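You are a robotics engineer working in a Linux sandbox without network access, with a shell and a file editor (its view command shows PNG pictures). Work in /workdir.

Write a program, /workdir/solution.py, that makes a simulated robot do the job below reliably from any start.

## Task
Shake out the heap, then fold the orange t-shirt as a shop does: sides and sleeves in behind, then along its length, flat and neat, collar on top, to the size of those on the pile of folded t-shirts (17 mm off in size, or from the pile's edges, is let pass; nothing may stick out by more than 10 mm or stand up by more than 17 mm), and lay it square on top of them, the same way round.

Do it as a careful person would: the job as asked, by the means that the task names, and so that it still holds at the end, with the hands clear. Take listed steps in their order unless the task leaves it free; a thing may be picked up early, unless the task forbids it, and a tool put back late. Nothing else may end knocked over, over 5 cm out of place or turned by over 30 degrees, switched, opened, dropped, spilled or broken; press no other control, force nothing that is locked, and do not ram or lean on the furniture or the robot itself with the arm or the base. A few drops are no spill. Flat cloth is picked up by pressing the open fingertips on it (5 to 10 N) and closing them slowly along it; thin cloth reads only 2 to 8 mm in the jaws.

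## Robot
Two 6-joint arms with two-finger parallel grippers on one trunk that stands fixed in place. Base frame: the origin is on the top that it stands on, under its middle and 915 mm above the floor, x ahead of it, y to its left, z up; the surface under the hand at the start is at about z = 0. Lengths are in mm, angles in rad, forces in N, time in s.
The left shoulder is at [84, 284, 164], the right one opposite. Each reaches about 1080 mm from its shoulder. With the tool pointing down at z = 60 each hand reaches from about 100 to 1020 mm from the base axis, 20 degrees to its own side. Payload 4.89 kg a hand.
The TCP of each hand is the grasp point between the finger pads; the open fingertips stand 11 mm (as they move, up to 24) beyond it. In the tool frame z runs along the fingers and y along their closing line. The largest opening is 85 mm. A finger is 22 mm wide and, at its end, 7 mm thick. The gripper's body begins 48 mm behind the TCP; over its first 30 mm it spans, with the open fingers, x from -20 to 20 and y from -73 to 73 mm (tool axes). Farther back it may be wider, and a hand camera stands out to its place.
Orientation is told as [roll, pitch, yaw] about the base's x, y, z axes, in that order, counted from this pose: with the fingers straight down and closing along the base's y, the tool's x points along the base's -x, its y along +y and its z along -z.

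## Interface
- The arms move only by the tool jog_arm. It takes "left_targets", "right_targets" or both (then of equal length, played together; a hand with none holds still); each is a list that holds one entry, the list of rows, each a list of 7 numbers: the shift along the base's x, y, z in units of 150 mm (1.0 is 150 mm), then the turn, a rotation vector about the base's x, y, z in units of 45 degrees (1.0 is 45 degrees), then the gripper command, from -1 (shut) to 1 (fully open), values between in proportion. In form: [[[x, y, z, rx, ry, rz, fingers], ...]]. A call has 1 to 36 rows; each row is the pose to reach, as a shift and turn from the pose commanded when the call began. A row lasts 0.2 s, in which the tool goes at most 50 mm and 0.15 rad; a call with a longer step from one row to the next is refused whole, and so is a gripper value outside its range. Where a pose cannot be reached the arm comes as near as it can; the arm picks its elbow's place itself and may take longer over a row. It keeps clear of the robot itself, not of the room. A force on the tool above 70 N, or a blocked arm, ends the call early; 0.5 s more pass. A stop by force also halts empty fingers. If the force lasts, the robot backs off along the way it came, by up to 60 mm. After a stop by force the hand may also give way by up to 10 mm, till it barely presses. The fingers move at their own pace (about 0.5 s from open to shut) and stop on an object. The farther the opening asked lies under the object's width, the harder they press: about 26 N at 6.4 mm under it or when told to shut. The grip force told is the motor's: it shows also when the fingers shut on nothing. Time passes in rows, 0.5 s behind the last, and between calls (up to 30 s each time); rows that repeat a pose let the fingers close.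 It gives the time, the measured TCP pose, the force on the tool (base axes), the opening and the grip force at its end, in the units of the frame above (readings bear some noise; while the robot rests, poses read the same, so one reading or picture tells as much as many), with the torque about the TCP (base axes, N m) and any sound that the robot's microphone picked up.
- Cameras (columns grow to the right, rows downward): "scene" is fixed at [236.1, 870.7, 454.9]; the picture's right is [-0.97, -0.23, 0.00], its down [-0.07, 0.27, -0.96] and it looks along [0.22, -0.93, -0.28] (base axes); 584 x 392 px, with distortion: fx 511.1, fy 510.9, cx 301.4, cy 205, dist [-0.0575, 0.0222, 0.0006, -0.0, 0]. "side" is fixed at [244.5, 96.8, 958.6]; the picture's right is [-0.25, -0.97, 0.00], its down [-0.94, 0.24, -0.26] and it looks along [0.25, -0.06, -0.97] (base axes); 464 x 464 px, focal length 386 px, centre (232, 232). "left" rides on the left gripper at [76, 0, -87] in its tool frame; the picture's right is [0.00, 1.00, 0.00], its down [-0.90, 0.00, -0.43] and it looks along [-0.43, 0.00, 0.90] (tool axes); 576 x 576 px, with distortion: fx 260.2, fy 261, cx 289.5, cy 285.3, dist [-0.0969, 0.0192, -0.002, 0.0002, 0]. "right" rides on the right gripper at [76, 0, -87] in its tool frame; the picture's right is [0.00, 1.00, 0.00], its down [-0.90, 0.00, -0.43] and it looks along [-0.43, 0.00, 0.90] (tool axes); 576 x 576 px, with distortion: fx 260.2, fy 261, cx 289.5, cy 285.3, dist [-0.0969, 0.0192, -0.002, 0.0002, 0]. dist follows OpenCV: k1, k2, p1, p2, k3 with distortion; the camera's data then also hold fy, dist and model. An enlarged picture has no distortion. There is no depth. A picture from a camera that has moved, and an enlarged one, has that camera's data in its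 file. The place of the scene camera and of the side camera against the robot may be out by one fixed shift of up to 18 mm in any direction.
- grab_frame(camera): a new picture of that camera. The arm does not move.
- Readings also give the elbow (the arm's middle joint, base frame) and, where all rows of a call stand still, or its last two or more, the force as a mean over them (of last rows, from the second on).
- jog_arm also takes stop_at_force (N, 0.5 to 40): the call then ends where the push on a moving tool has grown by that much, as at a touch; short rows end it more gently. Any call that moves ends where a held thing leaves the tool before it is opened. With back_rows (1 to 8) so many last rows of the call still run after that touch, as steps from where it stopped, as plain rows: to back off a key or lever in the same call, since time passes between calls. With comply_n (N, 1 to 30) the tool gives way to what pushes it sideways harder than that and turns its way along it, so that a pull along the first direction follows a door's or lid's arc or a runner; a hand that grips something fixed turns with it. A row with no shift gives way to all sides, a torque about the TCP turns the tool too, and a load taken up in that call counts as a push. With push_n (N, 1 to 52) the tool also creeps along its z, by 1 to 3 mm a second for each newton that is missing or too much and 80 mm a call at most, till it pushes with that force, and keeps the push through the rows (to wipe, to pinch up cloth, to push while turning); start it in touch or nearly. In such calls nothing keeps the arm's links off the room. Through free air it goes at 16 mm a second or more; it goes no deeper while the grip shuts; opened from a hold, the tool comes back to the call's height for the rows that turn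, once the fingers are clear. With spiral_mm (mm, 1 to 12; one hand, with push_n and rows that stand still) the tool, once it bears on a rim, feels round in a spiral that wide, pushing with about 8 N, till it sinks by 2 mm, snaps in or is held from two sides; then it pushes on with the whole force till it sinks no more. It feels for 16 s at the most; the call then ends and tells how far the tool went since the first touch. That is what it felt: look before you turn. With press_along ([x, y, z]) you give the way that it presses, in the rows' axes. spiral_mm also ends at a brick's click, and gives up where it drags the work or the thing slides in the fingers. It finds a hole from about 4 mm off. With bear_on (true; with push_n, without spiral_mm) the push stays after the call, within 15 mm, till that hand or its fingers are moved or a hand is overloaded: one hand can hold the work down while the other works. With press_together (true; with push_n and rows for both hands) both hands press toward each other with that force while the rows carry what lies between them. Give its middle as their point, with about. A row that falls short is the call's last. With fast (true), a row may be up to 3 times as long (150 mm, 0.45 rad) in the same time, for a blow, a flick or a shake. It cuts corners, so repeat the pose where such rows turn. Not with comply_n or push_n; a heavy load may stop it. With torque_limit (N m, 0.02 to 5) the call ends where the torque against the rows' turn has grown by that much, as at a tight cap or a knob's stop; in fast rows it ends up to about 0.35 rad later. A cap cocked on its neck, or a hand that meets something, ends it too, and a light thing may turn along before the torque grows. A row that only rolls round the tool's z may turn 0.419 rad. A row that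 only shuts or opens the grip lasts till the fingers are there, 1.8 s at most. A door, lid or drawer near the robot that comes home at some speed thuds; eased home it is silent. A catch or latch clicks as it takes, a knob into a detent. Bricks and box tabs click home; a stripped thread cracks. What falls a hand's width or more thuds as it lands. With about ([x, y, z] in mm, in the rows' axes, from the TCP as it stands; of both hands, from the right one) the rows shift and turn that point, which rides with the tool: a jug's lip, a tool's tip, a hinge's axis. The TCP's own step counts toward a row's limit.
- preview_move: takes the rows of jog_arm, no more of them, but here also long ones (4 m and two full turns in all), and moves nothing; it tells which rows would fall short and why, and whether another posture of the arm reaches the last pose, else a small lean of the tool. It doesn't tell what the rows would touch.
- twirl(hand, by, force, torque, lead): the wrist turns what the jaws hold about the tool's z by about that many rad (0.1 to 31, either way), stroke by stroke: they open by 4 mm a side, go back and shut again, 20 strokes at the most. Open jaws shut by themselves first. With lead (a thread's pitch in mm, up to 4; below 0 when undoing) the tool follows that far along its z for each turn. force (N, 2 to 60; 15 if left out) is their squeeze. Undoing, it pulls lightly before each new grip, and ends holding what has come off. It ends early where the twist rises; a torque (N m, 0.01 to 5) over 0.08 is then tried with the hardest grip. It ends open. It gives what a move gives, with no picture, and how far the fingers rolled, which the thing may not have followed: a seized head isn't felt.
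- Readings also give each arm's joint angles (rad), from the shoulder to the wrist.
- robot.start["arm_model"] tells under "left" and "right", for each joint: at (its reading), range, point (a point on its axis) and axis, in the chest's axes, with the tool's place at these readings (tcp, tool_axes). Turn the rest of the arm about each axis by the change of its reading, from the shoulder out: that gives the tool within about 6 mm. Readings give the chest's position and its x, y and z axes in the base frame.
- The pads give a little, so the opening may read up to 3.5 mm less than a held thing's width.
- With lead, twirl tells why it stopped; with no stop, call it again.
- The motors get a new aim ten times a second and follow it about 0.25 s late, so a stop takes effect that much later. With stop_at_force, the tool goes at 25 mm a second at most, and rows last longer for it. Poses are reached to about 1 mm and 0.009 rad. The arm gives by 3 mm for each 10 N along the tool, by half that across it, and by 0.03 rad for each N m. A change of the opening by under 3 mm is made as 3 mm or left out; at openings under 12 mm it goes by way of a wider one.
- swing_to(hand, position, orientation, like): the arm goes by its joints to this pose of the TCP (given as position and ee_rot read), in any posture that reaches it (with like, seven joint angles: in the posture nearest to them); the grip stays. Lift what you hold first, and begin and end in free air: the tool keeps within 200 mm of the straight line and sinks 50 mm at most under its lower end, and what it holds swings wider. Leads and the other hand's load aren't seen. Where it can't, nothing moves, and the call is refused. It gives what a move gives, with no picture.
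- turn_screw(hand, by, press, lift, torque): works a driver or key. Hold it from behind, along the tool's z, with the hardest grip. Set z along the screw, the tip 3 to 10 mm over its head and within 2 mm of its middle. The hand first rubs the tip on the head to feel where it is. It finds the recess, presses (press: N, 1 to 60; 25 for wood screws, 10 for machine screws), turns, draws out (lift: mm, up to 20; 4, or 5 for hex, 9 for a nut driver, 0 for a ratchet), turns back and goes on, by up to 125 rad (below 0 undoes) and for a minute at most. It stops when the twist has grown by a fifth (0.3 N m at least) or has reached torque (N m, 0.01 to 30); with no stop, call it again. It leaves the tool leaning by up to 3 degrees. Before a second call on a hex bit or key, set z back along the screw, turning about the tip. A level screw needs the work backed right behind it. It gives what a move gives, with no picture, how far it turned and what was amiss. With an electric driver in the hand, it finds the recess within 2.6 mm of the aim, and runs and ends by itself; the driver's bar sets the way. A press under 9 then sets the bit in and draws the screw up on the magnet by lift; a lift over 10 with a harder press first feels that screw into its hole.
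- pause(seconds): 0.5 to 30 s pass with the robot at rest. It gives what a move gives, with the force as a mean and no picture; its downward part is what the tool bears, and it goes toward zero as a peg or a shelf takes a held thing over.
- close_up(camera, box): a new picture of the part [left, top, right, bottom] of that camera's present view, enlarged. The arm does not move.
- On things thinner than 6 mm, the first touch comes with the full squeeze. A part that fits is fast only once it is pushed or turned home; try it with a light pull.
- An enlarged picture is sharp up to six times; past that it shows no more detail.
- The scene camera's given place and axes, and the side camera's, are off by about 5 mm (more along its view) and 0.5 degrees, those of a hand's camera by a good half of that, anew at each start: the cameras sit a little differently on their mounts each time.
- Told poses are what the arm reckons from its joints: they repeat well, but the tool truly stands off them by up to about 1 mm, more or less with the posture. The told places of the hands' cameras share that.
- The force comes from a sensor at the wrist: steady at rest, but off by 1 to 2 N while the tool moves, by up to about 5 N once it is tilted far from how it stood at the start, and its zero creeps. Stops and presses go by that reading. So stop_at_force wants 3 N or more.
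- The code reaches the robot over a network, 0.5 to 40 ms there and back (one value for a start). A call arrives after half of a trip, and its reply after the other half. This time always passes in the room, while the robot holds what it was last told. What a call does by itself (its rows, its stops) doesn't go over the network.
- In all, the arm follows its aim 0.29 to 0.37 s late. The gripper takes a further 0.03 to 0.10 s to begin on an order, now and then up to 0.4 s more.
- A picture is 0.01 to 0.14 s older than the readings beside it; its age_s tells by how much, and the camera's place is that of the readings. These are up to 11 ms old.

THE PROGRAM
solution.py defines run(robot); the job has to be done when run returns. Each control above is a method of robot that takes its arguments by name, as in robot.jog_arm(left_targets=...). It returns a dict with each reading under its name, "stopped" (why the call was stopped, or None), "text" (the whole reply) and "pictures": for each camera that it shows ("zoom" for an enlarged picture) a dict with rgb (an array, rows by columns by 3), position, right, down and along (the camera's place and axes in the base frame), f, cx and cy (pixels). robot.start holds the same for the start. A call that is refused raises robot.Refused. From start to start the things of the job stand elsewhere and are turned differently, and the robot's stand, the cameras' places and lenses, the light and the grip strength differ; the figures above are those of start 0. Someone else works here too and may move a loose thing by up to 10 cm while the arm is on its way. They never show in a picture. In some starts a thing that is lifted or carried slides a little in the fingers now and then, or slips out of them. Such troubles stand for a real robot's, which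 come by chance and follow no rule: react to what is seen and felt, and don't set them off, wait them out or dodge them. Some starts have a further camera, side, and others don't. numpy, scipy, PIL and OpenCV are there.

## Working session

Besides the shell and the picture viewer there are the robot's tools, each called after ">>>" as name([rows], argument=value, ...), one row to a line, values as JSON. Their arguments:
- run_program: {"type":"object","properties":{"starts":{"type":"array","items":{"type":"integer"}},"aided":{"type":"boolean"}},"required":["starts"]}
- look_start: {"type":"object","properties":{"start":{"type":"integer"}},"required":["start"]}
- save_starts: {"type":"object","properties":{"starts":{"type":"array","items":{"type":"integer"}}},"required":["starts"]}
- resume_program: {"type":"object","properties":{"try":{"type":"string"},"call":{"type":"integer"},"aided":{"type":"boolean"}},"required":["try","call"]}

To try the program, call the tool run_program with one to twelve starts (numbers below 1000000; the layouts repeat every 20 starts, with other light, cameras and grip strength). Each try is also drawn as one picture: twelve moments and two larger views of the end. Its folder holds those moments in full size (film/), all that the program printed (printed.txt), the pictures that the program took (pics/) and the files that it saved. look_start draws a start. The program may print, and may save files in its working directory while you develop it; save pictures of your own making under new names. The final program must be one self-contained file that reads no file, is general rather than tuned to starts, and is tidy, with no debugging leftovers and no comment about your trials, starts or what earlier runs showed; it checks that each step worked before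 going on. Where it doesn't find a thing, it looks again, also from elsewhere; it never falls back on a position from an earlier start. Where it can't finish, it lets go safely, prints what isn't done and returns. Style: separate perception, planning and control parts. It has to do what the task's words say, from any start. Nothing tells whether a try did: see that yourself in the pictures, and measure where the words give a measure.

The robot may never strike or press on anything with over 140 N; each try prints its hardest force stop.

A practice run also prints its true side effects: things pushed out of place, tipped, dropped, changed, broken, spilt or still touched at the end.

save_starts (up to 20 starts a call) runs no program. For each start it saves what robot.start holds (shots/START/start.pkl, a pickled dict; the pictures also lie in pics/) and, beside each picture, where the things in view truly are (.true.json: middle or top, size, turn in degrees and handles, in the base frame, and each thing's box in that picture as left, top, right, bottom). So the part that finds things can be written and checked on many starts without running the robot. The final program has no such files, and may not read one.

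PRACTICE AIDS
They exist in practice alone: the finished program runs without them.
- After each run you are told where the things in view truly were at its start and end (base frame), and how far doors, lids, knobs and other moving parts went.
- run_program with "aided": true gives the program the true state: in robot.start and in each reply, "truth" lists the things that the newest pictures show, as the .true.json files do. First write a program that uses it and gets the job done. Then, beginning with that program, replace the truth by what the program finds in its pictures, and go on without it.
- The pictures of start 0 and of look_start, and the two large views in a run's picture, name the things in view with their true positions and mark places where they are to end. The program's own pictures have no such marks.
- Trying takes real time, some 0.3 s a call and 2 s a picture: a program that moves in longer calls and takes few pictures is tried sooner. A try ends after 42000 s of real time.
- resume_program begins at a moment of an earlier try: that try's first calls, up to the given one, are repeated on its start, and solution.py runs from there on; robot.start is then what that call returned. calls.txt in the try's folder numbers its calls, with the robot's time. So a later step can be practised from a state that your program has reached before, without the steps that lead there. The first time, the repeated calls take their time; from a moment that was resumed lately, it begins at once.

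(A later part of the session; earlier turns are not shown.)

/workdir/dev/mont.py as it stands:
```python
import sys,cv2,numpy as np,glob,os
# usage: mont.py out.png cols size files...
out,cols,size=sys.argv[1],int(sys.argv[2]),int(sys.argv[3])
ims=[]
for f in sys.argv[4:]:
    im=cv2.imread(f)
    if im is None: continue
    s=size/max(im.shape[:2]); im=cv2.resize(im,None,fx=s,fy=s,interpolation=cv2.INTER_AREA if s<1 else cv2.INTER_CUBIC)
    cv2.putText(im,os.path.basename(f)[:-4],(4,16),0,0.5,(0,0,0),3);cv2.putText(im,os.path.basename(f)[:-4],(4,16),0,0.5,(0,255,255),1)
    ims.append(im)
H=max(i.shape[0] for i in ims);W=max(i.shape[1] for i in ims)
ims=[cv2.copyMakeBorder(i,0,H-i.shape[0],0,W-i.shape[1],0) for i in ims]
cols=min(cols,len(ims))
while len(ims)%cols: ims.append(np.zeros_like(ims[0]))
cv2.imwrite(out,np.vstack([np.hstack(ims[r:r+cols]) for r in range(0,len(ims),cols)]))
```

```bash
cd /workdir && cat src/f_job.py dev/hooks.py dev/cfg.py build.sh dev/mock.py
```

```text
COUNTER, BESIDE = Grid((60, 644), (-400, 400)), Grid((60, 560), (280, 800))


class Job:
    """The steps of the task, each one checked before the next."""

    def __init__(self, robot):
        self.rig = Rig(robot)
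        self.body = self.rig.body

    def look(self, z=3.0):
        self.rig.travel({hand: viewpoint(hand) for hand in HANDS})
        return Outline([self.rig.picture(hand) for hand in HANDS], COUNTER, z)

    def pile_views(self):
        pictures = []
        for place in ((400, 420), (380, 620)):
            self.rig.travel({"left": state(place, 380), "right": viewpoint("right")})
            pictures.append(self.rig.picture("left"))
        return pictures

    def find_pile(self):
        pictures = self.pile_views()
        pile = find_pile(pictures, BESIDE)
        if pile is None:
            raise Setback("the pile was not found")
        self.body.avoid(things_round(pile, pictures, BESIDE))
        return pile

    def feel_top(self, pile):
        """The pile's height, felt with a fingertip."""
        above = fingertips(np.r_[pile.at(65, 55), pile.top + 30], 0.0, opening=15.0)
        self.rig.travel({"left": above})
        touched = self.rig.move({"left": changed(above, (0, 0, -45))}, step=5.0, stop_at_force=3.0)
        top = self.rig.at["left"][2] - tip_reach(15) + 1 if touched else pile.top + 10
        self.rig.move({"left": above})
        return top

    def plan(self, groups):
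        plan = self.body.choose(groups)
        if plan is None:
            raise Setback("the arms cannot reach the shirt")
        return plan

    def pinch(self, grips, others=()):
        self.rig.travel({**dict(others), **{hand: grip.hover() for hand, grip in grips.items()}})
        self.rig.move({hand: grip.pose(1.0, 12) for hand, grip in grips.items()},
                      {"rows": 2, **{hand: grip.pose(1.0) for hand, grip in grips.items()}},
                      *({hand: grip.pose(share) for hand, grip in grips.items()} for share in (0.75, 0.5, 0.25, 0, 0)))
        self.check_hold(grips)

    def check_hold(self, hands):
        if any(self.rig.width(hand) < 0.6 for hand in hands):
            raise Setback("the fingers do not hold the cloth")

    def run_stage(self, plan, legs, step):
        self.rig.move(*legs, step=step)
        self.check_hold(plan.grips)

    def finish(self, plan):
        for stage in plan.stages():
            self.run_stage(plan, *stage)
        self.rig.move(*plan.release())

    def perform(self, plan):
        self.pinch(plan.grips)
        self.finish(plan)

    def let_go(self):
        """Lowers whatever is held on the counter and opens the fingers."""
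        holding = [hand for hand in HANDS if self.rig.at[hand][6] < 5 and self.rig.width(hand) > 0.6]
        if holding and max(self.rig.at[hand][2] for hand in holding) > 90:
            spots = {hand: state(MIDDLE + [-30, SIDE[hand] * 130 * (len(holding) - 1)], 60, opening=0) for hand in holding}
            self.rig.travel({**{hand: parked(hand) for hand in HANDS}, **spots}, 80.0)
        self.rig.move({"rows": 3, **{hand: changed(s, (0, 0, 10), opening=50) for hand, s in self.rig.at.items()}})

    def shake_out(self, outline):
        """Dangles the shirt by one tip after another till it lies long, then spreads it between two."""
        hand = "right" if outline.sharpest()[0][1] < 150 else "left"
        tips = outline.sharpest()[:40:4]
        for enough in (420, 380, 380, 300):
            plan = self.plan(map(Dangle, with_yaws({hand: tip_grip(outline, tip)})) for tip in tips)
            self.pinch(plan.grips, {OTHER[hand]: parked(OTHER[hand])})
            self.run_stage(plan, *next(plan.stages()))
            held, hand = hand, OTHER[hand]
            self.rig.travel({hand: viewpoint(hand)})
            outline = Outline([self.rig.picture(hand)], COUNTER)
            reach = np.linalg.norm(outline.edge - plan.end[:2], axis=1)
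            tips = outline.edge[np.argsort(-reach)[:24:4]]
            if reach.max() > enough:
                relay = self.plan(first_relays({hand: tip_grip(outline, tips[0])}, {held: Grip(plan.end[:2], SIDE[held] * LEFT, 0.0)}))
                self.pinch({hand: relay.grips[hand]})
                return self.finish(relay)
            self.rig.move(*plan.release())
        raise Setback("the shirt does not come apart")

    def spread(self):
        """Brings the shirt to lie flat, face down, with its collar towards the robot."""
        misses = 0
        for _ in range(10):
            outline = self.look()
            lay, plan = read_lay(outline) if outline.area > 45000 else None, None
            if lay is not None and lay.matched > 550:
                off = abs(outline.depth(lay.flat(EDGE)))
                if not outline.shows_front and lay.up @ AHEAD < -0.96 and np.linalg.norm(lay.flat((0, -LENGTH / 2)) - MIDDLE) < 35:
                    if off[BODY_EDGE].max() < 10 + 2 * misses and off.max() < 25 + 45 * misses:
                        return outline, lay
                    misses += 1
                plan = self.body.choose(flattening_relays(outline, lay))
            try:
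                if plan is None:
                    self.shake_out(outline)
                else:
                    self.perform(plan)
            except Setback:
                self.let_go()
        raise Setback("the shirt does not lie flat")

    def fold_sides(self, outline, lay, width):
        half_width = width / 2
        for side in (1, -1):
            self.perform(self.plan(side_folds(outline, lay, side, half_width)))
            outline = self.look(6.0)
            lay = snug(outline, lay)
            reached = [side * lay.own(outline.rim(lay.flat((0, v)), side * lay.across))[0] for v in np.arange(-415, -50, 35)]
            half_width = width - np.median(reached)
        return outline, box_round(outline.points, lay.up)

    def fold_length(self, outline, strip, length):
        self.perform(self.plan(length_folds(outline, strip, length)))
        outline = self.look(10.0)
        return outline, box_round(outline.points, strip.up)

    def place(self, outline, packet, pile):
        self.perform(self.plan(carries(outline, packet, pile, self.body)))
        outline = Outline(self.pile_views(), BESIDE, pile.top + 10)
        return outline, box_round(outline.points, pile.up)

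    def do(self):
        pile = self.find_pile()
        top = self.feel_top(pile)
        outline, strip = self.fold_sides(*self.spread(), pile.width)
        outline, packet = self.fold_length(outline, strip, pile.length)
        pile = self.find_pile()
        pile.top = top
        self.place(outline, packet, pile)


def run(robot):
    job = Job(robot)
    try:
        job.do()
    except Setback as setback:
        print("Not done:", setback)
        job.let_go()
import os, time, pickle
_T0 = time.time()
def log(*a):
    with open("log.txt", "a") as f: print(*a, file=f)
def _start():
    import re
    m = re.search(r"start(\d+)", os.getcwd())
    return int(m[1]) if m else 0
START = _start()
TRUTH = {}
def truth_of(r):
    t = r.get("truth")
    if t:
        for o in (t["things"] if isinstance(t, dict) else t): TRUTH[o["name"]] = o
def say(rig, tag=""):
    r = rig.reply
    log(f"[{tag}] t={r['clock']:.1f} real={time.time()-_T0:.0f}", *[f"{h[0].upper()} {np.round(r[h + '_position']).astype(int).tolist()} F{r[h + '_ft_force']} w{r[h + '_width']}" for h in HANDS])
def tell():
    o = TRUTH.get("orange t-shirt")
    if o: log("    truth", np.array(o["own_corners"]).astype(int).tolist(), "neck", o["neck"], "open", o["lies_open"], "top", o["top_z"], "hull", np.array(o["corners"]).astype(int).tolist())
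class Spy:
    def __init__(s, robot): s._r, s.n = robot, 0; truth_of(robot.start)
    def __getattr__(s, k):
        v = getattr(s._r, k)
        if k in ("start", "Refused"): return v
        def f(**kw):
            s.n += 1
            r = v(**kw); truth_of(r)
            bad = [l for l in r["text"].splitlines() if "reach" in l or "sound" in l]
            if r.get("stopped") or bad: log("    !!", s.n, f"t={r['clock']:.1f}", (r.get("stopped") or "")[:150], *[b[:170] for b in bad])
            return r
        return f
def zoom(rig, cam, point, half, name):
    pic = rig.robot.start["pictures"].get(cam) if cam in ("scene", "side") else None
    pic = pic or rig.robot.grab_frame(camera=cam)["pictures"][cam]
    u, v = project(pic, np.array(point, float)); r = half * pic["f"] / np.linalg.norm(np.array(point) - pic["position"])
    H, W = pic["rgb"].shape[:2]
    box = [int(max(0, u - r)), int(max(0, v - r)), int(min(W, u + r)), int(min(H, v + r))]
    try: cv2.imwrite(name + ".png", rig.robot.close_up(camera=cam, box=box)["pictures"]["zoom"]["rgb"][:, :, ::-1])
    except rig.robot.Refused as e: log("zoom refused", e)
_N = [0]
def snap(o, lay=None, marks=(), text="", rings=()):
    _N[0] += 1
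    im = cv2.resize(o.rgb[:, :, ::-1], None, fx=1.5, fy=1.5, interpolation=cv2.INTER_CUBIC)
    px = lambda P: tuple(np.rint((o.grid.cells(np.asarray(P, float))[::-1] + 0.5) * 1.5 - 0.5).astype(int).tolist())
    for p in o.edge[::2]: cv2.circle(im, px(p), 0, (255, 255, 255), -1)
    if lay is not None:
        for u, p in zip(EDGE[::2], lay.place(EDGE)[::2]): cv2.circle(im, px(p), 1, (255, 0, 0) if u[1] < -430 else (0, 160, 0) if u[1] > -45 else (0, 0, 0), -1)
    for p in marks: cv2.circle(im, px(p), 5, (0, 255, 255), 1)
    for b in rings: cv2.polylines(im, [np.array([px(b.at(a * b.length / 2, s * b.width / 2)) for a, s in ((1, 1), (1, -1), (-1, -1), (-1, 1))])], True, (255, 255, 0), 1)
    text = f"s{START} v{_N[0]} {text}"
    cv2.putText(im, text, (4, im.shape[0] - 8), 0, 0.6, (0, 0, 0), 3); cv2.putText(im, text, (4, im.shape[0] - 8), 0, 0.6, (0, 255, 255), 1)
    cv2.imwrite(f"v{_N[0]:02d}.png", im); log(f"  v{_N[0]}", text); tell()
def load_pic(path):
    import json
    p = json.load(open(path[:-4] + ".json")); p["rgb"] = cv2.imread(path)[:, :, ::-1].copy()
    return p


def wrap_fn(owner, name, before=None, after=None):
    old = owner[name] if isinstance(owner, dict) else getattr(owner, name)
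    def new(*a, **k):
        if before: before(*a, **k)
        r = old(*a, **k)
        if after: after(r, *a, **k)
        return r
    if isinstance(owner, dict): owner[name] = new
    else: setattr(owner, name, new)
LAST = dict(o=None, lay=None, text="", stage=0)
def _outline(r, o, *a, **k): LAST.update(o=o, lay=None, text="")
wrap_fn(Outline, "__init__", after=_outline)
def _lay(lay, o, *a):
    off = abs(o.depth(lay.flat(EDGE)))
    LAST.update(lay=lay, text=f"m{lay.matched:.0f} b{off[BODY_EDGE].max():.0f} s{off[~BODY_EDGE].max():.0f} f{o.shows_front:d}")
wrap_fn(globals(), "read_lay", after=_lay)
def _side(o, lay, side, half):
    LAST.update(lay=lay, text=LAST["text"] + f" side {side} {half:.0f}")
    log("    sides", *[[round(sd * lay.own(o.rim(lay.flat((0, v)), sd * lay.across))[0]) for v in np.arange(-415, -50, 70)] for sd in (1, -1)])
wrap_fn(globals(), "side_folds", before=_side)
def _widths(o, b): return [round(float((o.rim(b.at(a * b.length), b.left) - o.rim(b.at(a * b.length), -b.left)) @ b.left)) for a in np.linspace(-0.45, 0.35, 6)]
def _strip(o, b, length): LAST.update(text=f"strip {b.width:.0f} x {b.length:.0f} ->{length:.0f}", rings=[b]); log("    widths", _widths(o, b))
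wrap_fn(globals(), "length_folds", before=_strip)
def _packet(r, job, *a):
    o, b = r; log("    widths", _widths(o, b)); snap(o, None, [], f"packet {b.width:.0f} x {b.length:.0f}", [b])
    zoom(job.rig, "left", [*b.middle, 5], 150, "packet"); zoom(job.rig, "scene", [*b.middle, 15], 150, "packet_scene"); LAST["o"] = None
wrap_fn(Job, "fold_length", after=_packet)
wrap_fn(Job, "fold_sides", after=lambda r, job, *a: zoom(job.rig, "left", [*r[1].middle, 5], 240, "strip"))
def _chosen(plan, body, groups):
    if plan is None: log("    no plan"); return
    LAST.update(stage=0); t = type(plan).__name__
    if isinstance(plan, Relay): t = f"h{plan.hang:.0f} {np.degrees(plan.spin):.0f} {plan.drag.round().astype(int)}"
    if isinstance(plan, Carry): log("    leans", [np.degrees(np.r_[plan.path[k]["left"][4:6], plan.path[k]["right"][4:6]]).round().astype(int).tolist() for k in (4, 7, 11, -1)], "hang", round(plan.hang))
    log("    room", round(body.room(plan)), {h: round(np.degrees(g.yaw)) for h, g in plan.grips.items()})
    if LAST["o"] is not None: snap(LAST["o"], LAST["lay"], [g.anchor for g in plan.grips.values()], LAST["text"] + " " + t, LAST.pop("rings", ()))
wrap_fn(Body, "choose", after=_chosen)
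wrap_fn(Setback, "__init__", before=lambda s, *a: log("SETBACK", *a))
def _hold(job, hands): say(job.rig, "hold")
wrap_fn(Job, "check_hold", before=_hold)
def _stage(r, job, plan, *a):
    LAST["stage"] += 1; rig = job.rig
    if isinstance(plan, Carry):
        k = LAST["stage"]; mid = (rig.at["left"][:3] + rig.at["right"][:3]) / 2
        if k == 1: zoom(rig, "scene", mid - [0, 0, 120], 190, "hang_scene")
        for h in HANDS: cv2.imwrite(f"carry{k}_{h}.png", rig.picture(h)["rgb"][:, :, ::-1])
        tell()
wrap_fn(Job, "run_stage", after=_stage)
def _pile(p, job):
    log("pile", p.middle.round(), np.degrees(heading(p.up)).round(1), round(p.width), round(p.length), p.top, piles())
def piles(): return [(o["centre"], o["yaw"] + 90, o["tilt"]) for k, o in TRUTH.items() if k.startswith("folded")]
wrap_fn(Job, "find_pile", after=_pile)
def _laid(r, job, o0, packet, pile):
    o, laid = r; off = laid.middle - pile.middle
    snap(o, None, [], f"{laid.width:.0f} x {laid.length:.0f} off {off @ pile.up:.0f} {off @ pile.left:.0f} {np.degrees(heading(laid.up) - heading(pile.up)):.0f}", [laid, pile])
    log("    piles", piles())
    zoom(job.rig, "left", [*pile.middle, 45], 150, "laid")
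    job.rig.travel({"left": state((420, 250), 300, -np.pi / 2, lean=(0, 0.5))}); zoom(job.rig, "left", [*pile.middle, 45], 150, "laid_side")
    zoom(job.rig, "scene", [*pile.middle, 45], 150, "laid_scene")
wrap_fn(Job, "place", after=_laid)
_run = run
def run(robot):
    try: _run(Spy(robot))
    except Exception:
        import traceback
        log(traceback.format_exc()); print("error")
_L = [0, 2, 4, 7, 9, 15, 5, 10, 11, 16, 6, 13]
_K = _L.index(START) if START in _L else START % 12
NUDGE = (0.0, 16.0)[_K % 2]
Carry.BULGE = (0.0, 0.4)[_K // 2 % 2]
Carry.SLANT = (0.22, 0.28, 0.16)[_K // 4]
log(NUDGE, Carry.BULGE, Carry.SLANT)
#!/bin/sh
cd /workdir
if [ "$1" = final ]; then cat src/*.py > solution.py; else cat src/*.py dev/hooks.py dev/cfg.py $2 > solution.py; fi
python3 -c "compile(open('/workdir/solution.py').read(),'s','exec')" && wc -l solution.py
# dry run without physics: the drawn shirt follows the plans ideally.  usage: mock.py start [angle] [front]
import sys,os,pickle,numpy as np,cv2,json,glob,time
S=int(sys.argv[1]); D=f'/tmp/mock_start{S}'
os.makedirs(D,exist_ok=True); os.chdir(D); os.system(f'rm -f {D}/*')
exec(compile(open('/workdir/solution.py').read(),'solution.py','exec'))
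Rot=Rotation
st=pickle.load(open(f'/workdir/shots/{S%20}/start.pkl','rb'))
for cam in ('side','scene','left'):
    b=[o for o in json.load(open(f'/workdir/shots/{S%20}/pics/000_{cam}.true.json'))['things'] if 'blue' in o['name']]
    if b: break
PILE=Block(np.array(b[0]['centre'][:2]),turn(np.radians(b[0]['yaw']+90))[:,0],178,220)
FINE=np.array([(u,v) for u in np.arange(-258,259,2.) for v in np.arange(-438,3,2.) if cv2.pointPolygonTest(PATTERN.astype(np.float32),(u,v),False)>=0])
INK=(abs(FINE[:,0])<60)&(abs(FINE[:,1]+172)<40)
W=dict(P=(FINE-[0,-218])*[0.35,0.45]+[345,80],front=False,n=0)
def render(pos):
    im=np.zeros((800,1400,3),np.uint8); im[:]=(220,170,110)
    def px(P,z): k=(pos[2]-0)/(pos[2]-z); P=(P-pos[:2])*k; return np.stack([700-P[:,1],400-P[:,0]],1).astype(np.int32)
    cv2.fillPoly(im,[px(np.array([PILE.at(a,s) for a,s in ((-110,89),(-110,-89),(90,-89),(110,-50),(98,0),(110,50),(90,89))]),32)],(95,110,130))
    for p in px(W['P'],W.get('z',3)): cv2.circle(im,tuple(p.tolist()),2,(200,90,35),-1)
    if W['front']:
        for p in px(W['P'][INK],3): cv2.circle(im,tuple(p.tolist()),2,(60,70,80),-1)
    return dict(rgb=im,position=pos,right=np.array([0,-1,0.]),down=np.array([-1,0,0.]),along=np.array([0,0,-1.]),f=pos[2],cx=700,cy=400)
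class R:
    class Refused(Exception): pass
    def __init__(s): s.start=st; s.r=dict(st,text='',stopped=None); s.n=0
    def jog_arm(s,left_targets=None,right_targets=None,fast=False,stop_at_force=None,**kw):
        s.n+=1; r=dict(s.r,stopped='touch' if stop_at_force else None)
        for h,t in (('left',left_targets),('right',right_targets)):
            if t is None: continue
            a=np.vstack([np.zeros(7),t[0]]); assert len(a)<=37 and np.isfinite(a).all() and abs(a[:,6]).max()<=1
            assert np.linalg.norm(np.diff(a[:,:3],axis=0),axis=1).max()*150<=(150 if fast else 50),('long',s.n)
            q=Rot.from_rotvec(a[:,3:6]*np.pi/4); assert (q[1:]*q[:-1].inv()).magnitude().max()<=(0.45 if fast else 0.15),('turn',s.n)
            p=np.array(r[h+'_position'])+a[-1,:3]*150
            if stop_at_force and p[2]<66: p[2]=66
            r[h+'_position']=list(p); r[h+'_ee_rot']=list((q[-1]*Rot.from_euler('xyz',r[h+'_ee_rot'])).as_euler('xyz')); r[h+'_width']=max(2,(a[-1,6]+1)*42.5); n=len(a)-1
        r['clock']+=n*0.2+0.5; s.r=r; return r
    def pause(s,seconds): s.r=dict(s.r,stopped=None); return s.r
    def grab_frame(s,camera): return dict(s.r,pictures={camera:render(np.array(s.r.get(camera+'_position',[300,300,900.]))+[0,0,87])})
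zoom=lambda *a:None
def effect(r,self,plan,*a):
    if LAST['stage']!=len(list(plan.stages())): return
    if isinstance(plan,Dangle): W['P']=np.c_[330+FINE[:,0]*0.25,plan.end[1]+SIDE[plan.hand]*(FINE[:,1]*1.1+20)]
    elif isinstance(plan,Relay):
        if plan.stroke or plan.hang!=320:
            hem=plan.hang>410; up=plan.drag*(-1 if hem else 1); v=-416 if hem else plan.hang-436
            over=(turn(plan.spin)@plan.grips['left'].out)@plan.drag<0
            W['P']=plan.end+np.outer(FINE[:,1]-v,up)+np.outer(FINE[:,0],-normal(up)); W['front']=bool(W['front'])!=bool(over)
        else:
            l=Lay(np.radians(float(sys.argv[2])) if len(sys.argv)>2 else -2.2,(0,0)); l.shift=np.array([310,40])-l.flat((0,-215))+np.array([0,0])
            W['P']=Lay(l.angle,l.shift,((-AHEAD,-255),) ).place(FINE); W['front']=len(sys.argv)>3
    elif isinstance(plan,Fold):
        W['P']=W['P']-np.clip(2*(W['P']@plan.out-plan.level+5),0,None)[:,None]*plan.out+np.clip(W['P']@plan.out-plan.level+5,0,10)[:,None]*plan.out
    else:
        d=W['P']-plan.packet.middle; W['P']=PILE.middle+np.outer(d@plan.packet.up,PILE.up)+np.outer(d@plan.packet.left,PILE.left); W['z']=47
wrap_fn(Job,'run_stage',after=effect)
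r=R(); t=time.time(); run(r); print('clock',round(r.r['clock']),'calls',r.n,'cpu',round(time.time()-t))
os.system(r"grep -v '^\[' log.txt | grep -v '!!' | cut -c1-170")
```

```bash
cd /workdir && for s in 2 4 16 6 9 11; do echo "=== $s"; head -1 runs/011_start$s/log.txt; grep -E '^  v|SETBACK|!!|^pile|piles|widths|leans' runs/011_start$s/log.txt | cut -c1-200; done
```

```text
=== 2
16.0 0.0 0.22
pile [274. 516.] -18.9 182 229 32.0 [([273.0, 518.0, 31.0], -19.0, 0), ([272.0, 514.0, 10.0], -21.0, 0)]
    !! 6 t=9.0 stopped in row 7 (left hand): the force on the tool changed by as much as was asked; the commanded pose now lies on the row's line, as far along as th
  v1 s2 v1  Dangle
  v2 s2 v2  h320 0 [-1  0]
  v3 s2 v3 m582 b209 s82 f0 Dangle
  v4 s2 v4  h320 -4 [-1  0]
  v5 s2 v5 m756 b201 s84 f0 h389 126 [0 1]
  v6 s2 v6 m1128 b13 s100 f0 h416 98 [1 0]
  v7 s2 v7 m1260 b7 s57 f0 h416 -2 [1 0]
  v8 s2 v8 m1254 b8 s55 f0 side 1 91 Fold
  v9 s2 v9  side -1 102 Fold
    widths [191, 191, 190, 189, 189, 189]
  v10 s2 v10 strip 189 x 440 ->229 Fold
    widths [194, 197, 195, 197, 197, 194]
  v11 s2 v11 packet 194 x 222
pile [275. 516.] -18.9 182 230 32.0 [([273.0, 518.0, 31.0], -19.0, 0), ([272.0, 514.0, 10.0], -21.0, 0)]
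    leans [[-27, 9, -23, 20], [-38, 13, -41, 20], [-22, 7, -31, 17], [5, -2, -14, 11]] hang 173
  v12 s2 v12 197 x 173 off 7 -2 -5
    piles [([276.0, 518.0, 31.0], -20.0, 0), ([274.0, 514.0, 10.0], -21.0, 0)]
=== 4
0.0 0.4 0.22
pile [284. 532.] -11.8 183 228 28.0 [([284.0, 533.0, 31.0], -13.0, 0), ([284.0, 525.0, 10.0], -15.0, 0)]
    !! 6 t=7.9 stopped in row 5 (left hand): the force on the tool changed by as much as was asked; the commanded pose now lies on the row's line, as far along as th
  v1 s4 v1  Dangle
  v2 s4 v2  h320 -2 [-1  0]
  v3 s4 v3 m612 b195 s114 f0 Dangle
  v4 s4 v4  h320 -8 [-1  0]
  v5 s4 v5 m882 b48 s36 f1 h416 -96 [ 0 -1]
    !! 43 t=81.3  left hand out of reach, approached as far as the arm can: row 19 (row 19: the arm would meet the other arm; short by 12.0 mm and 0.0 rad) right hand out of reach, approached as far a
SETBACK out of reach
  v6 s4 v6 m414 b192 s252 f0 Dangle
  v7 s4 v7  h320 2 [-1  0]
  v8 s4 v8 m912 b199 s29 f0 h380 44 [0 1]
  v9 s4 v9 m1092 b18 s88 f0 h416 98 [1 0]
  v10 s4 v10 m1206 b10 s56 f0 h416 -2 [1 0]
  v11 s4 v11 m1266 b7 s55 f0 side 1 92 Fold
  v12 s4 v12  side -1 101 Fold
    widths [191, 189, 187, 185, 184, 183]
  v13 s4 v13 strip 185 x 436 ->228 Fold
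    widths [186, 191, 189, 191, 189, 190]
  v14 s4 v14 packet 188 x 222
pile [284. 532.] -12.3 183 228 28.0 [([284.0, 533.0, 31.0], -13.0, 0), ([284.0, 525.0, 10.0], -15.0, 0)]
    leans [[-28, 6, -19, 22], [-39, 9, -42, 21], [-17, 4, -26, 17], [0, 0, -9, 14]] hang 174
  v15 s4 v15 183 x 207 off 11 -1 -2
    piles [([284.0, 533.0, 31.0], -13.0, 0), ([284.0, 525.0, 10.0], -15.0, 0)]
=== 16
16.0 0.0 0.16
pile [277. 532.] 23.9 181 228 32.0 [([275.0, 532.0, 31.0], 23.0, 0), ([278.0, 527.0, 10.0], 21.0, 0)]
    !! 6 t=8.0 stopped in row 6 (left hand): the force on the tool changed by as much as was asked; the commanded pose now lies on the row's line, as far along as th
  v1 s16 v1  Dangle
  v2 s16 v2  h320 -1 [-1  0]
  v3 s16 v3 m768 b148 s111 f0 h416 -95 [ 0 -1]
    !! 28 t=50.0  left hand out of reach, approached as far as the arm can: row 19 (row 19: the arm would meet the other arm; short by 18.0 mm and 0.0 rad) right hand out of reach, approached as far a
SETBACK out of reach
  v4 s16 v4 m324 b172 s254 f0 Dangle
  v5 s16 v5  h320 10 [-1  0]
  v6 s16 v6 m900 b191 s19 f1 h380 49 [0 1]
  v7 s16 v7 m1134 b8 s65 f1 h416 -86 [1 0]
  v8 s16 v8 m1026 b30 s91 f0 h416 2 [1 0]
  v9 s16 v9 m1074 b28 s72 f0 h416 0 [1 0]
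  v10 s16 v10 m972 b18 s62 f0 h416 -1 [1 0]
  v11 s16 v11 m990 b15 s65 f0 side 1 90 Fold
  v12 s16 v12  side -1 90 Fold
    widths [187, 189, 191, 185, 181, 181]
  v13 s16 v13 strip 185 x 436 ->228 Fold
    widths [189, 191, 189, 192, 185, 183]
  v14 s16 v14 packet 188 x 225
pile [277. 533.] 23.2 181 229 32.0 [([275.0, 532.0, 31.0], 23.0, 0), ([278.0, 527.0, 10.0], 21.0, 0)]
    leans [[-26, -11, -9, 21], [-41, -5, -30, 12], [-23, -4, -17, 11], [0, 0, -2, 18]] hang 173
  v15 s16 v15 191 x 171 off 1 5 -4
    piles [([278.0, 534.0, 31.0], 23.0, 0), ([281.0, 528.0, 10.0], 21.0, 0)]
=== 6
0.0 0.4 0.16
pile [274. 501.] 1.4 180 225 40.0 [([270.0, 503.0, 31.0], 1.0, 0), ([272.0, 498.0, 10.0], -1.0, 0)]
    !! 6 t=8.6 stopped in row 8 (left hand): the force on the tool changed by as much as was asked; the commanded pose now lies on the row's line, as far along as th
  v1 s6 v1  Dangle
  v2 s6 v2  h320 3 [-1  0]
  v3 s6 v3 m678 b212 s105 f0 h394 134 [0 1]
SETBACK the fingers do not hold the cloth
  v4 s6 v4 m618 b216 s115 f0 Dangle
  v5 s6 v5  h320 -7 [-1  0]
  v6 s6 v6 m852 b205 s78 f0 h380 128 [0 1]
  v7 s6 v7 m780 b25 s94 f1 h416 -85 [1 0]
SETBACK the fingers do not hold the cloth
  v8 s6 v8 m1068 b20 s51 f0 h380 -99 [0 1]
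  v9 s6 v9 m978 b40 s75 f0 h380 -1 [0 1]
  v10 s6 v10 m1020 b12 s73 f0 h416 94 [1 0]
  v11 s6 v11 m1044 b9 s47 f0 side 1 90 Fold
  v12 s6 v12  side -1 92 Fold
    widths [187, 191, 191, 195, 191, 189]
  v13 s6 v13 strip 190 x 436 ->225 Fold
    widths [199, 199, 199, 201, 196, 195]
  v14 s6 v14 packet 198 x 220
pile [275. 502.] 1.2 179 223 44.0 [([270.0, 503.0, 31.0], 1.0, 0), ([272.0, 498.0, 10.0], -1.0, 0)]
    leans [[-23, 0, -23, 17], [-57, 5, -40, 11], [-17, 0, -23, 11], [0, 0, -6, 6]] hang 169
  v15 s6 v15 197 x 222 off 7 6 0
    piles [([270.0, 503.0, 31.0], 1.0, 0), ([272.0, 498.0, 10.0], -1.0, 0)]
=== 9
0.0 0.0 0.28
pile [289. 514.] -4.9 181 229 28.0 [([291.0, 510.0, 31.0], -6.0, 0), ([292.0, 500.0, 10.0], -7.0, 0)]
    !! 6 t=6.5 stopped in row 6 (left hand): the force on the tool changed by as much as was asked; the commanded pose now lies on the row's line, as far along as th
  v1 s9 v1  Dangle
  v2 s9 v2  h320 1 [-1  0]
  v3 s9 v3 m798 b205 s55 f1 h389 128 [0 1]
  v4 s9 v4 m1026 b10 s71 f1 h416 -84 [1 0]
  v5 s9 v5 m804 b16 s67 f0 h416 -4 [1 0]
  v6 s9 v6 m1152 b9 s63 f0 side 1 91 Fold
  v7 s9 v7  side -1 90 Fold
    widths [187, 187, 183, 185, 185, 183]
  v8 s9 v8 strip 184 x 438 ->229 Fold
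    widths [188, 193, 191, 189, 187, 191]
  v9 s9 v9 packet 188 x 220
pile [289. 514.] -5.6 180 225 32.0 [([291.0, 510.0, 31.0], -6.0, 0), ([292.0, 500.0, 10.0], -7.0, 0)]
    leans [[-29, 3, -21, 19], [-40, 4, -39, 15], [-17, 2, -22, 14], [6, -1, -5, 12]] hang 173
  v10 s9 v10 233 x 157 off -12 -28 -1
    piles [([291.0, 510.0, 31.0], -6.0, 0), ([292.0, 500.0, 10.0], -7.0, 0)]
=== 11
0.0 0.0 0.16
pile [284. 504.] -9.1 180 226 32.0 [([283.0, 502.0, 31.0], -10.0, 0), ([284.0, 491.0, 10.0], -11.0, 0)]
    !! 6 t=7.3 stopped in row 6 (left hand): the force on the tool changed by as much as was asked; the commanded pose now lies on the row's line, as far along as th
  v1 s11 v1  Dangle
  v2 s11 v2  h320 12 [-1  0]
  v3 s11 v3 m948 b107 s81 f0 h416 -95 [ 0 -1]
    !! 28 t=51.3  left hand out of reach, approached as far as the arm can: row 19 (row 19: the arm would meet the other arm; short by 14.0 mm and 0.0 rad) right hand out of reach, approached as far a
SETBACK out of reach
  v4 s11 v4 m252 b241 s93 f0 Dangle
  v5 s11 v5  h320 -3 [-1  0]
  v6 s11 v6 m930 b201 s21 f1 h380 48 [0 1]
  v7 s11 v7 m1260 b11 s15 f1 h416 -85 [1 0]
  v8 s11 v8 m1140 b7 s60 f0 h416 1 [1 0]
  v9 s11 v9 m1164 b8 s59 f0 side 1 90 Fold
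  v10 s11 v10  side -1 81 Fold
    widths [179, 183, 187, 191, 189, 189]
  v11 s11 v11 strip 186 x 440 ->226 Fold
    widths [194, 199, 197, 195, 191, 189]
  v12 s11 v12 packet 192 x 216
pile [284. 504.] -9.1 180 225 32.0 [([284.0, 502.0, 31.0], -10.0, 0), ([284.0, 491.0, 10.0], -11.0, 0)]
    leans [[-28, 5, -21, 15], [-40, 6, -38, 18], [-17, 3, -27, 10], [5, -7, -10, 7]] hang 172
  v13 s11 v13 183 x 225 off -20 -16 11
    piles [([284.0, 502.0, 31.0], -10.0, 0), ([284.0, 491.0, 10.0], -11.0, 0)]
```

```bash
cd /workdir && for s in 0 5 7 15 10 13; do echo "=== $s"; head -1 runs/011_start$s/log.txt; grep -E '^  v|SETBACK|!!|^pile|piles|widths|leans|no plan' runs/011_start$s/log.txt | cut -c1-160; done
```

```text
=== 0
0.0 0.0 0.22
pile [294. 516.] 6.0 181 228 36.0 [([299.0, 514.0, 31.0], 5.0, 0), ([304.0, 513.0, 10.0], 4.0, 0)]
    !! 6 t=6.8 stopped in row 8 (left hand): the force on the tool changed by as much as was asked; the commanded pose now lies on the row's line, as far along 
  v1 s0 v1  Dangle
  v2 s0 v2  h320 10 [-1  0]
  v3 s0 v3 m960 b110 s85 f0 h416 -94 [ 0 -1]
    !! 28 t=49.1  left hand out of reach, approached as far as the arm can: row 19 (row 19: the arm would meet the other arm; short by 21.0 mm and 0.0 rad) righ
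SETBACK out of reach
  v4 s0 v4 m264 b190 s242 f0 Dangle
  v5 s0 v5  h320 23 [-1  0]
  v6 s0 v6 m936 b179 s49 f1 h380 43 [0 1]
  v7 s0 v7 m1098 b15 s70 f1 h416 -87 [1 0]
  v8 s0 v8 m1146 b14 s52 f0 h416 0 [1 0]
  v9 s0 v9 m1392 b5 s48 f0 side 1 90 Fold
  v10 s0 v10  side -1 76 Fold
    widths [177, 183, 185, 185, 189, 193]
  v11 s0 v11 strip 185 x 447 ->228 Fold
    widths [188, 193, 193, 198, 193, 187]
  v12 s0 v12 packet 191 x 221
pile [294. 517.] 5.9 181 228 36.0 [([299.0, 514.0, 31.0], 5.0, 0), ([304.0, 513.0, 10.0], 4.0, 0)]
    no plan
SETBACK the arms cannot reach the shirt
=== 5
0.0 0.4 0.28
pile [300. 503.] -8.9 182 229 32.0 [([300.0, 500.0, 31.0], -10.0, 0), ([300.0, 489.0, 10.0], -11.0, 0)]
    !! 6 t=6.4 stopped in row 7 (left hand): the force on the tool changed by as much as was asked; the commanded pose now lies on the row's line, as far along 
  v1 s5 v1  Dangle
  v2 s5 v2  h320 0 [-1  0]
  v3 s5 v3 m984 b69 s66 f0 h416 -6 [1 0]
SETBACK the fingers do not hold the cloth
    no plan
  v4 s5 v4 m906 b68 s66 f0 Dangle
  v5 s5 v5  h320 -9 [-1  0]
  v6 s5 v6 m678 b209 s85 f0 h389 43 [0 1]
  v7 s5 v7 m1014 b15 s66 f1 h416 -83 [1 0]
  v8 s5 v8 m960 b24 s42 f0 h416 1 [1 0]
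  v9 s5 v9 m1194 b27 s53 f0 h416 0 [1 0]
  v10 s5 v10 m1236 b7 s56 f0 side 1 91 Fold
  v11 s5 v11  side -1 92 Fold
    widths [185, 189, 189, 187, 189, 191]
  v12 s5 v12 strip 187 x 443 ->229 Fold
    widths [183, 197, 195, 193, 191, 191]
  v13 s5 v13 packet 192 x 227
pile [301. 503.] -9.1 179 223 40.0 [([300.0, 500.0, 31.0], -10.0, 0), ([300.0, 489.0, 10.0], -11.0, 0)]
    leans [[-28, 5, -20, 21], [-40, 6, -38, 18], [-17, 3, -22, 9], [17, -3, -5, 7]] hang 178
    !! 107 t=190.1 stopped in row 6 (left hand): the force on the tool passed its limit at 99 N (the readings are from after the stop); the commanded pose is no
SETBACK stopped in row 6 (left hand): the force on the tool passed its limit at 99 N (the readings are from after the stop); the commanded pose is now the measu
=== 7
16.0 0.4 0.22
pile [309. 507.] 4.2 184 231 24.0 [([305.0, 506.0, 31.0], 4.0, 0), ([309.0, 504.0, 10.0], 3.0, 0)]
    !! 6 t=6.0 stopped in row 5 (left hand): the force on the tool changed by as much as was asked; the commanded pose now lies on the row's line, as far along 
  v1 s7 v1  Dangle
  v2 s7 v2  h320 -1 [-1  0]
  v3 s7 v3 m912 b128 s89 f0 h416 -96 [ 0 -1]
    !! 28 t=48.3  left hand out of reach, approached as far as the arm can: row 19 (row 19: the arm would meet the other arm; short by 14.0 mm and 0.0 rad) righ
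SETBACK out of reach
  v4 s7 v4 m264 b173 s262 f0 Dangle
  v5 s7 v5  h320 -2 [-1  0]
    no plan
  v6 s7 v6 m930 b57 s49 f1 Dangle
  v7 s7 v7  h320 9 [-1  0]
  v8 s7 v8 m954 b126 s91 f1 h416 -93 [ 0 -1]
    !! 64 t=125.8  left hand out of reach, approached as far as the arm can: row 19 (row 19: the arm would meet the other arm; short by 23.0 mm and 0.0 rad) rig
SETBACK out of reach
  v9 s7 v9 m288 b242 s120 f0 Dangle
  v10 s7 v10  h320 7 [-1  0]
  v11 s7 v11 m426 b200 s138 f0 Dangle
  v12 s7 v12  h320 0 [-1  0]
  v13 s7 v13 m774 b211 s73 f0 h380 46 [0 1]
  v14 s7 v14 m1230 b11 s34 f0 h416 97 [1 0]
  v15 s7 v15 m984 b13 s71 f0 h416 0 [1 0]
SETBACK the shirt does not lie flat
=== 15
16.0 0.0 0.28
pile [301. 524.] -0.0 181 228 32.0 [([305.0, 526.0, 31.0], -2.0, 0), ([306.0, 520.0, 10.0], -3.0, 0)]
    !! 6 t=7.3 stopped in row 7 (left hand): the force on the tool changed by as much as was asked; the commanded pose now lies on the row's line, as far along 
  v1 s15 v1  Dangle
  v2 s15 v2  h320 -7 [-1  0]
  v3 s15 v3 m690 b213 s75 f0 h394 123 [0 1]
    no plan
  v4 s15 v4 m624 b63 s112 f0 Dangle
  v5 s15 v5  h320 1 [-1  0]
  v6 s15 v6 m288 b259 s117 f0 Dangle
  v7 s15 v7  h320 -8 [-1  0]
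  v8 s15 v8 m426 b197 s201 f1 Dangle
  v9 s15 v9  h320 -0 [-1  0]
  v10 s15 v10 m924 b195 s70 f0 h380 128 [0 1]
  v11 s15 v11 m984 b17 s42 f1 h380 1 [0 1]
  v12 s15 v12 m1080 b19 s47 f1 h380 0 [0 1]
  v13 s15 v13 m990 b19 s47 f1 h380 0 [0 1]
  v14 s15 v14 m966 b15 s43 f1 h380 0 [0 1]
SETBACK the shirt does not lie flat
=== 10
16.0 0.4 0.28
pile [303. 500.] 4.7 181 228 32.0 [([304.0, 499.0, 31.0], 4.0, 0), ([309.0, 497.0, 10.0], 3.0, 0)]
    !! 6 t=7.9 stopped in row 7 (left hand): the force on the tool changed by as much as was asked; the commanded pose now lies on the row's line, as far along 
  v1 s10 v1  Dangle
  v2 s10 v2  h320 4 [-1  0]
  v3 s10 v3 m810 b146 s114 f0 h416 -91 [ 0 -1]
    !! 28 t=51.3  left hand out of reach, approached as far as the arm can: row 19 (row 19: the arm would meet the other arm; short by 14.0 mm and 0.0 rad) righ
SETBACK out of reach
  v4 s10 v4 m270 b249 s116 f0 Dangle
  v5 s10 v5  h320 2 [-1  0]
  v6 s10 v6 m942 b201 s22 f1 h380 46 [0 1]
  v7 s10 v7 m750 b38 s104 f1 h389 -1 [0 1]
    no plan
  v8 s10 v8 m684 b47 s124 f1 Dangle
  v9 s10 v9  h320 -5 [-1  0]
  v10 s10 v10 m1008 b194 s21 f1 h380 45 [0 1]
  v11 s10 v11 m1032 b12 s80 f1 h416 -84 [1 0]
  v12 s10 v12 m804 b22 s65 f0 h416 -1 [1 0]
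  v13 s10 v13 m876 b20 s62 f0 h416 -0 [1 0]
SETBACK the shirt does not lie flat
=== 13
16.0 0.4 0.16
pile [297. 527.] -16.2 182 230 24.0 [([296.0, 527.0, 31.0], -16.0, 0), ([295.0, 521.0, 10.0], -18.0, 0)]
    !! 6 t=7.7 stopped in row 5 (left hand): the force on the tool changed by as much as was asked; the commanded pose now lies on the row's line, as far along 
  v1 s13 v1  Dangle
  v2 s13 v2  h320 6 [-1  0]
  v3 s13 v3 m780 b144 s110 f0 h416 -100 [ 0 -1]
    !! 28 t=51.8  left hand out of reach, approached as far as the arm can: row 19 (row 19: the arm would meet the other arm; short by 23.0 mm and 0.0 rad) righ
SETBACK out of reach
  v4 s13 v4 m294 b215 s182 f0 Dangle
  v5 s13 v5  h320 1 [-1  0]
  v6 s13 v6 m282 b187 s195 f0 Dangle
  v7 s13 v7  h320 8 [-1  0]
  v8 s13 v8 m720 b197 s84 f0 h380 44 [0 1]
    no plan
  v9 s13 v9 m900 b15 s92 f0 Dangle
    !! 71 t=136.1 stopped in row 3 (right hand): the held thing left the tool; the commanded pose is now the measured one
SETBACK stopped in row 3 (right hand): the held thing left the tool; the commanded pose is now the measured one
  v10 s13 v10 m330 b164 s108 f1 Dangle
  v11 s13 v11  h320 9 [-1  0]
    no plan
  v12 s13 v12 m654 b210 s63 f1 Dangle
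  v13 s13 v13  h320 -5 [-1  0]
    no plan
  v14 s13 v14 m684 b209 s53 f1 Dangle
  v15 s13 v15  h320 4 [-1  0]
  v16 s13 v16 m282 b127 s169 f1 Dangle
    !! 118 t=232.3 stopped in row 5 (right hand): the force on the tool passed its limit at 70 N (the readings are from after the stop); the commanded pose is n
SETBACK stopped in row 5 (right hand): the force on the tool passed its limit at 70 N (the readings are from after the stop); the commanded pose is now the meas
SETBACK the shirt does not lie flat
```

```bash
cd /workdir && python3 dev/mont.py /tmp/m.png 4 400 runs/011_start{2,4,16,6}/laid.png runs/011_start{2,4,16,6}/laid_side.png runs/011_start{2,4,16,6}/laid_scene.png && for s in 2 4 16 6; do grep truth runs/011_start$s/log.txt | tail -2; done
```

```text
    truth [[332, 536, 80], [300, 446, 68], [228, 504, 54], [274, 563, 71]] neck [319.0, 512.0, 78.0] open 0.21 top 91.0 hull [[358, 593, 76], [216, 635, 47], [155, 458, 49], [298, 410, 82]]
    truth [[370, 523, 58], [332, 440, 64], [227, 505, 54], [271, 564, 71]] neck [348.0, 501.0, 51.0] open 0.25 top 90.0 hull [[389, 583, 55], [215, 635, 56], [153, 461, 55], [323, 405, 59]]
    truth [[333, 557, 84], [323, 462, 81], [248, 492, 61], [282, 540, 47]] neck [328.0, 528.0, 82.0] open 0.22 top 96.0 hull [[366, 607, 46], [202, 639, 63], [169, 466, 59], [313, 426, 67]]
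    truth [[406, 536, 58], [353, 456, 61], [246, 492, 61], [282, 540, 47]] neck [358.0, 523.0, 61.0] open 0.27 top 84.0 hull [[420, 593, 43], [199, 641, 58], [167, 467, 56], [337, 425, 52]]
    truth [[308, 594, 76], [340, 502, 85], [265, 544, 56], [244, 536, 74]] neck [318.0, 537.0, 73.0] open 0.21 top 95.0 hull [[359, 461, 60], [293, 642, 56], [158, 590, 56], [233, 419, 60]]
    truth [[335, 600, 52], [371, 523, 59], [263, 545, 57], [241, 536, 74]] neck [352.0, 550.0, 54.0] open 0.24 top 95.0 hull [[381, 480, 52], [320, 653, 57], [157, 589, 53], [231, 419, 60]]
    truth [[312, 560, 88], [307, 466, 93], [278, 540, 46], [226, 497, 60]] neck [305.0, 514.0, 77.0] open 0.23 top 96.0 hull [[342, 417, 51], [324, 607, 52], [172, 604, 45], [183, 407, 56]]
    truth [[381, 551, 59], [389, 484, 57], [277, 539, 46], [225, 497, 60]] neck [345.0, 514.0, 65.0] open 0.29 top 81.0 hull [[394, 433, 36], [385, 605, 37], [172, 604, 44], [183, 407, 55]]
```

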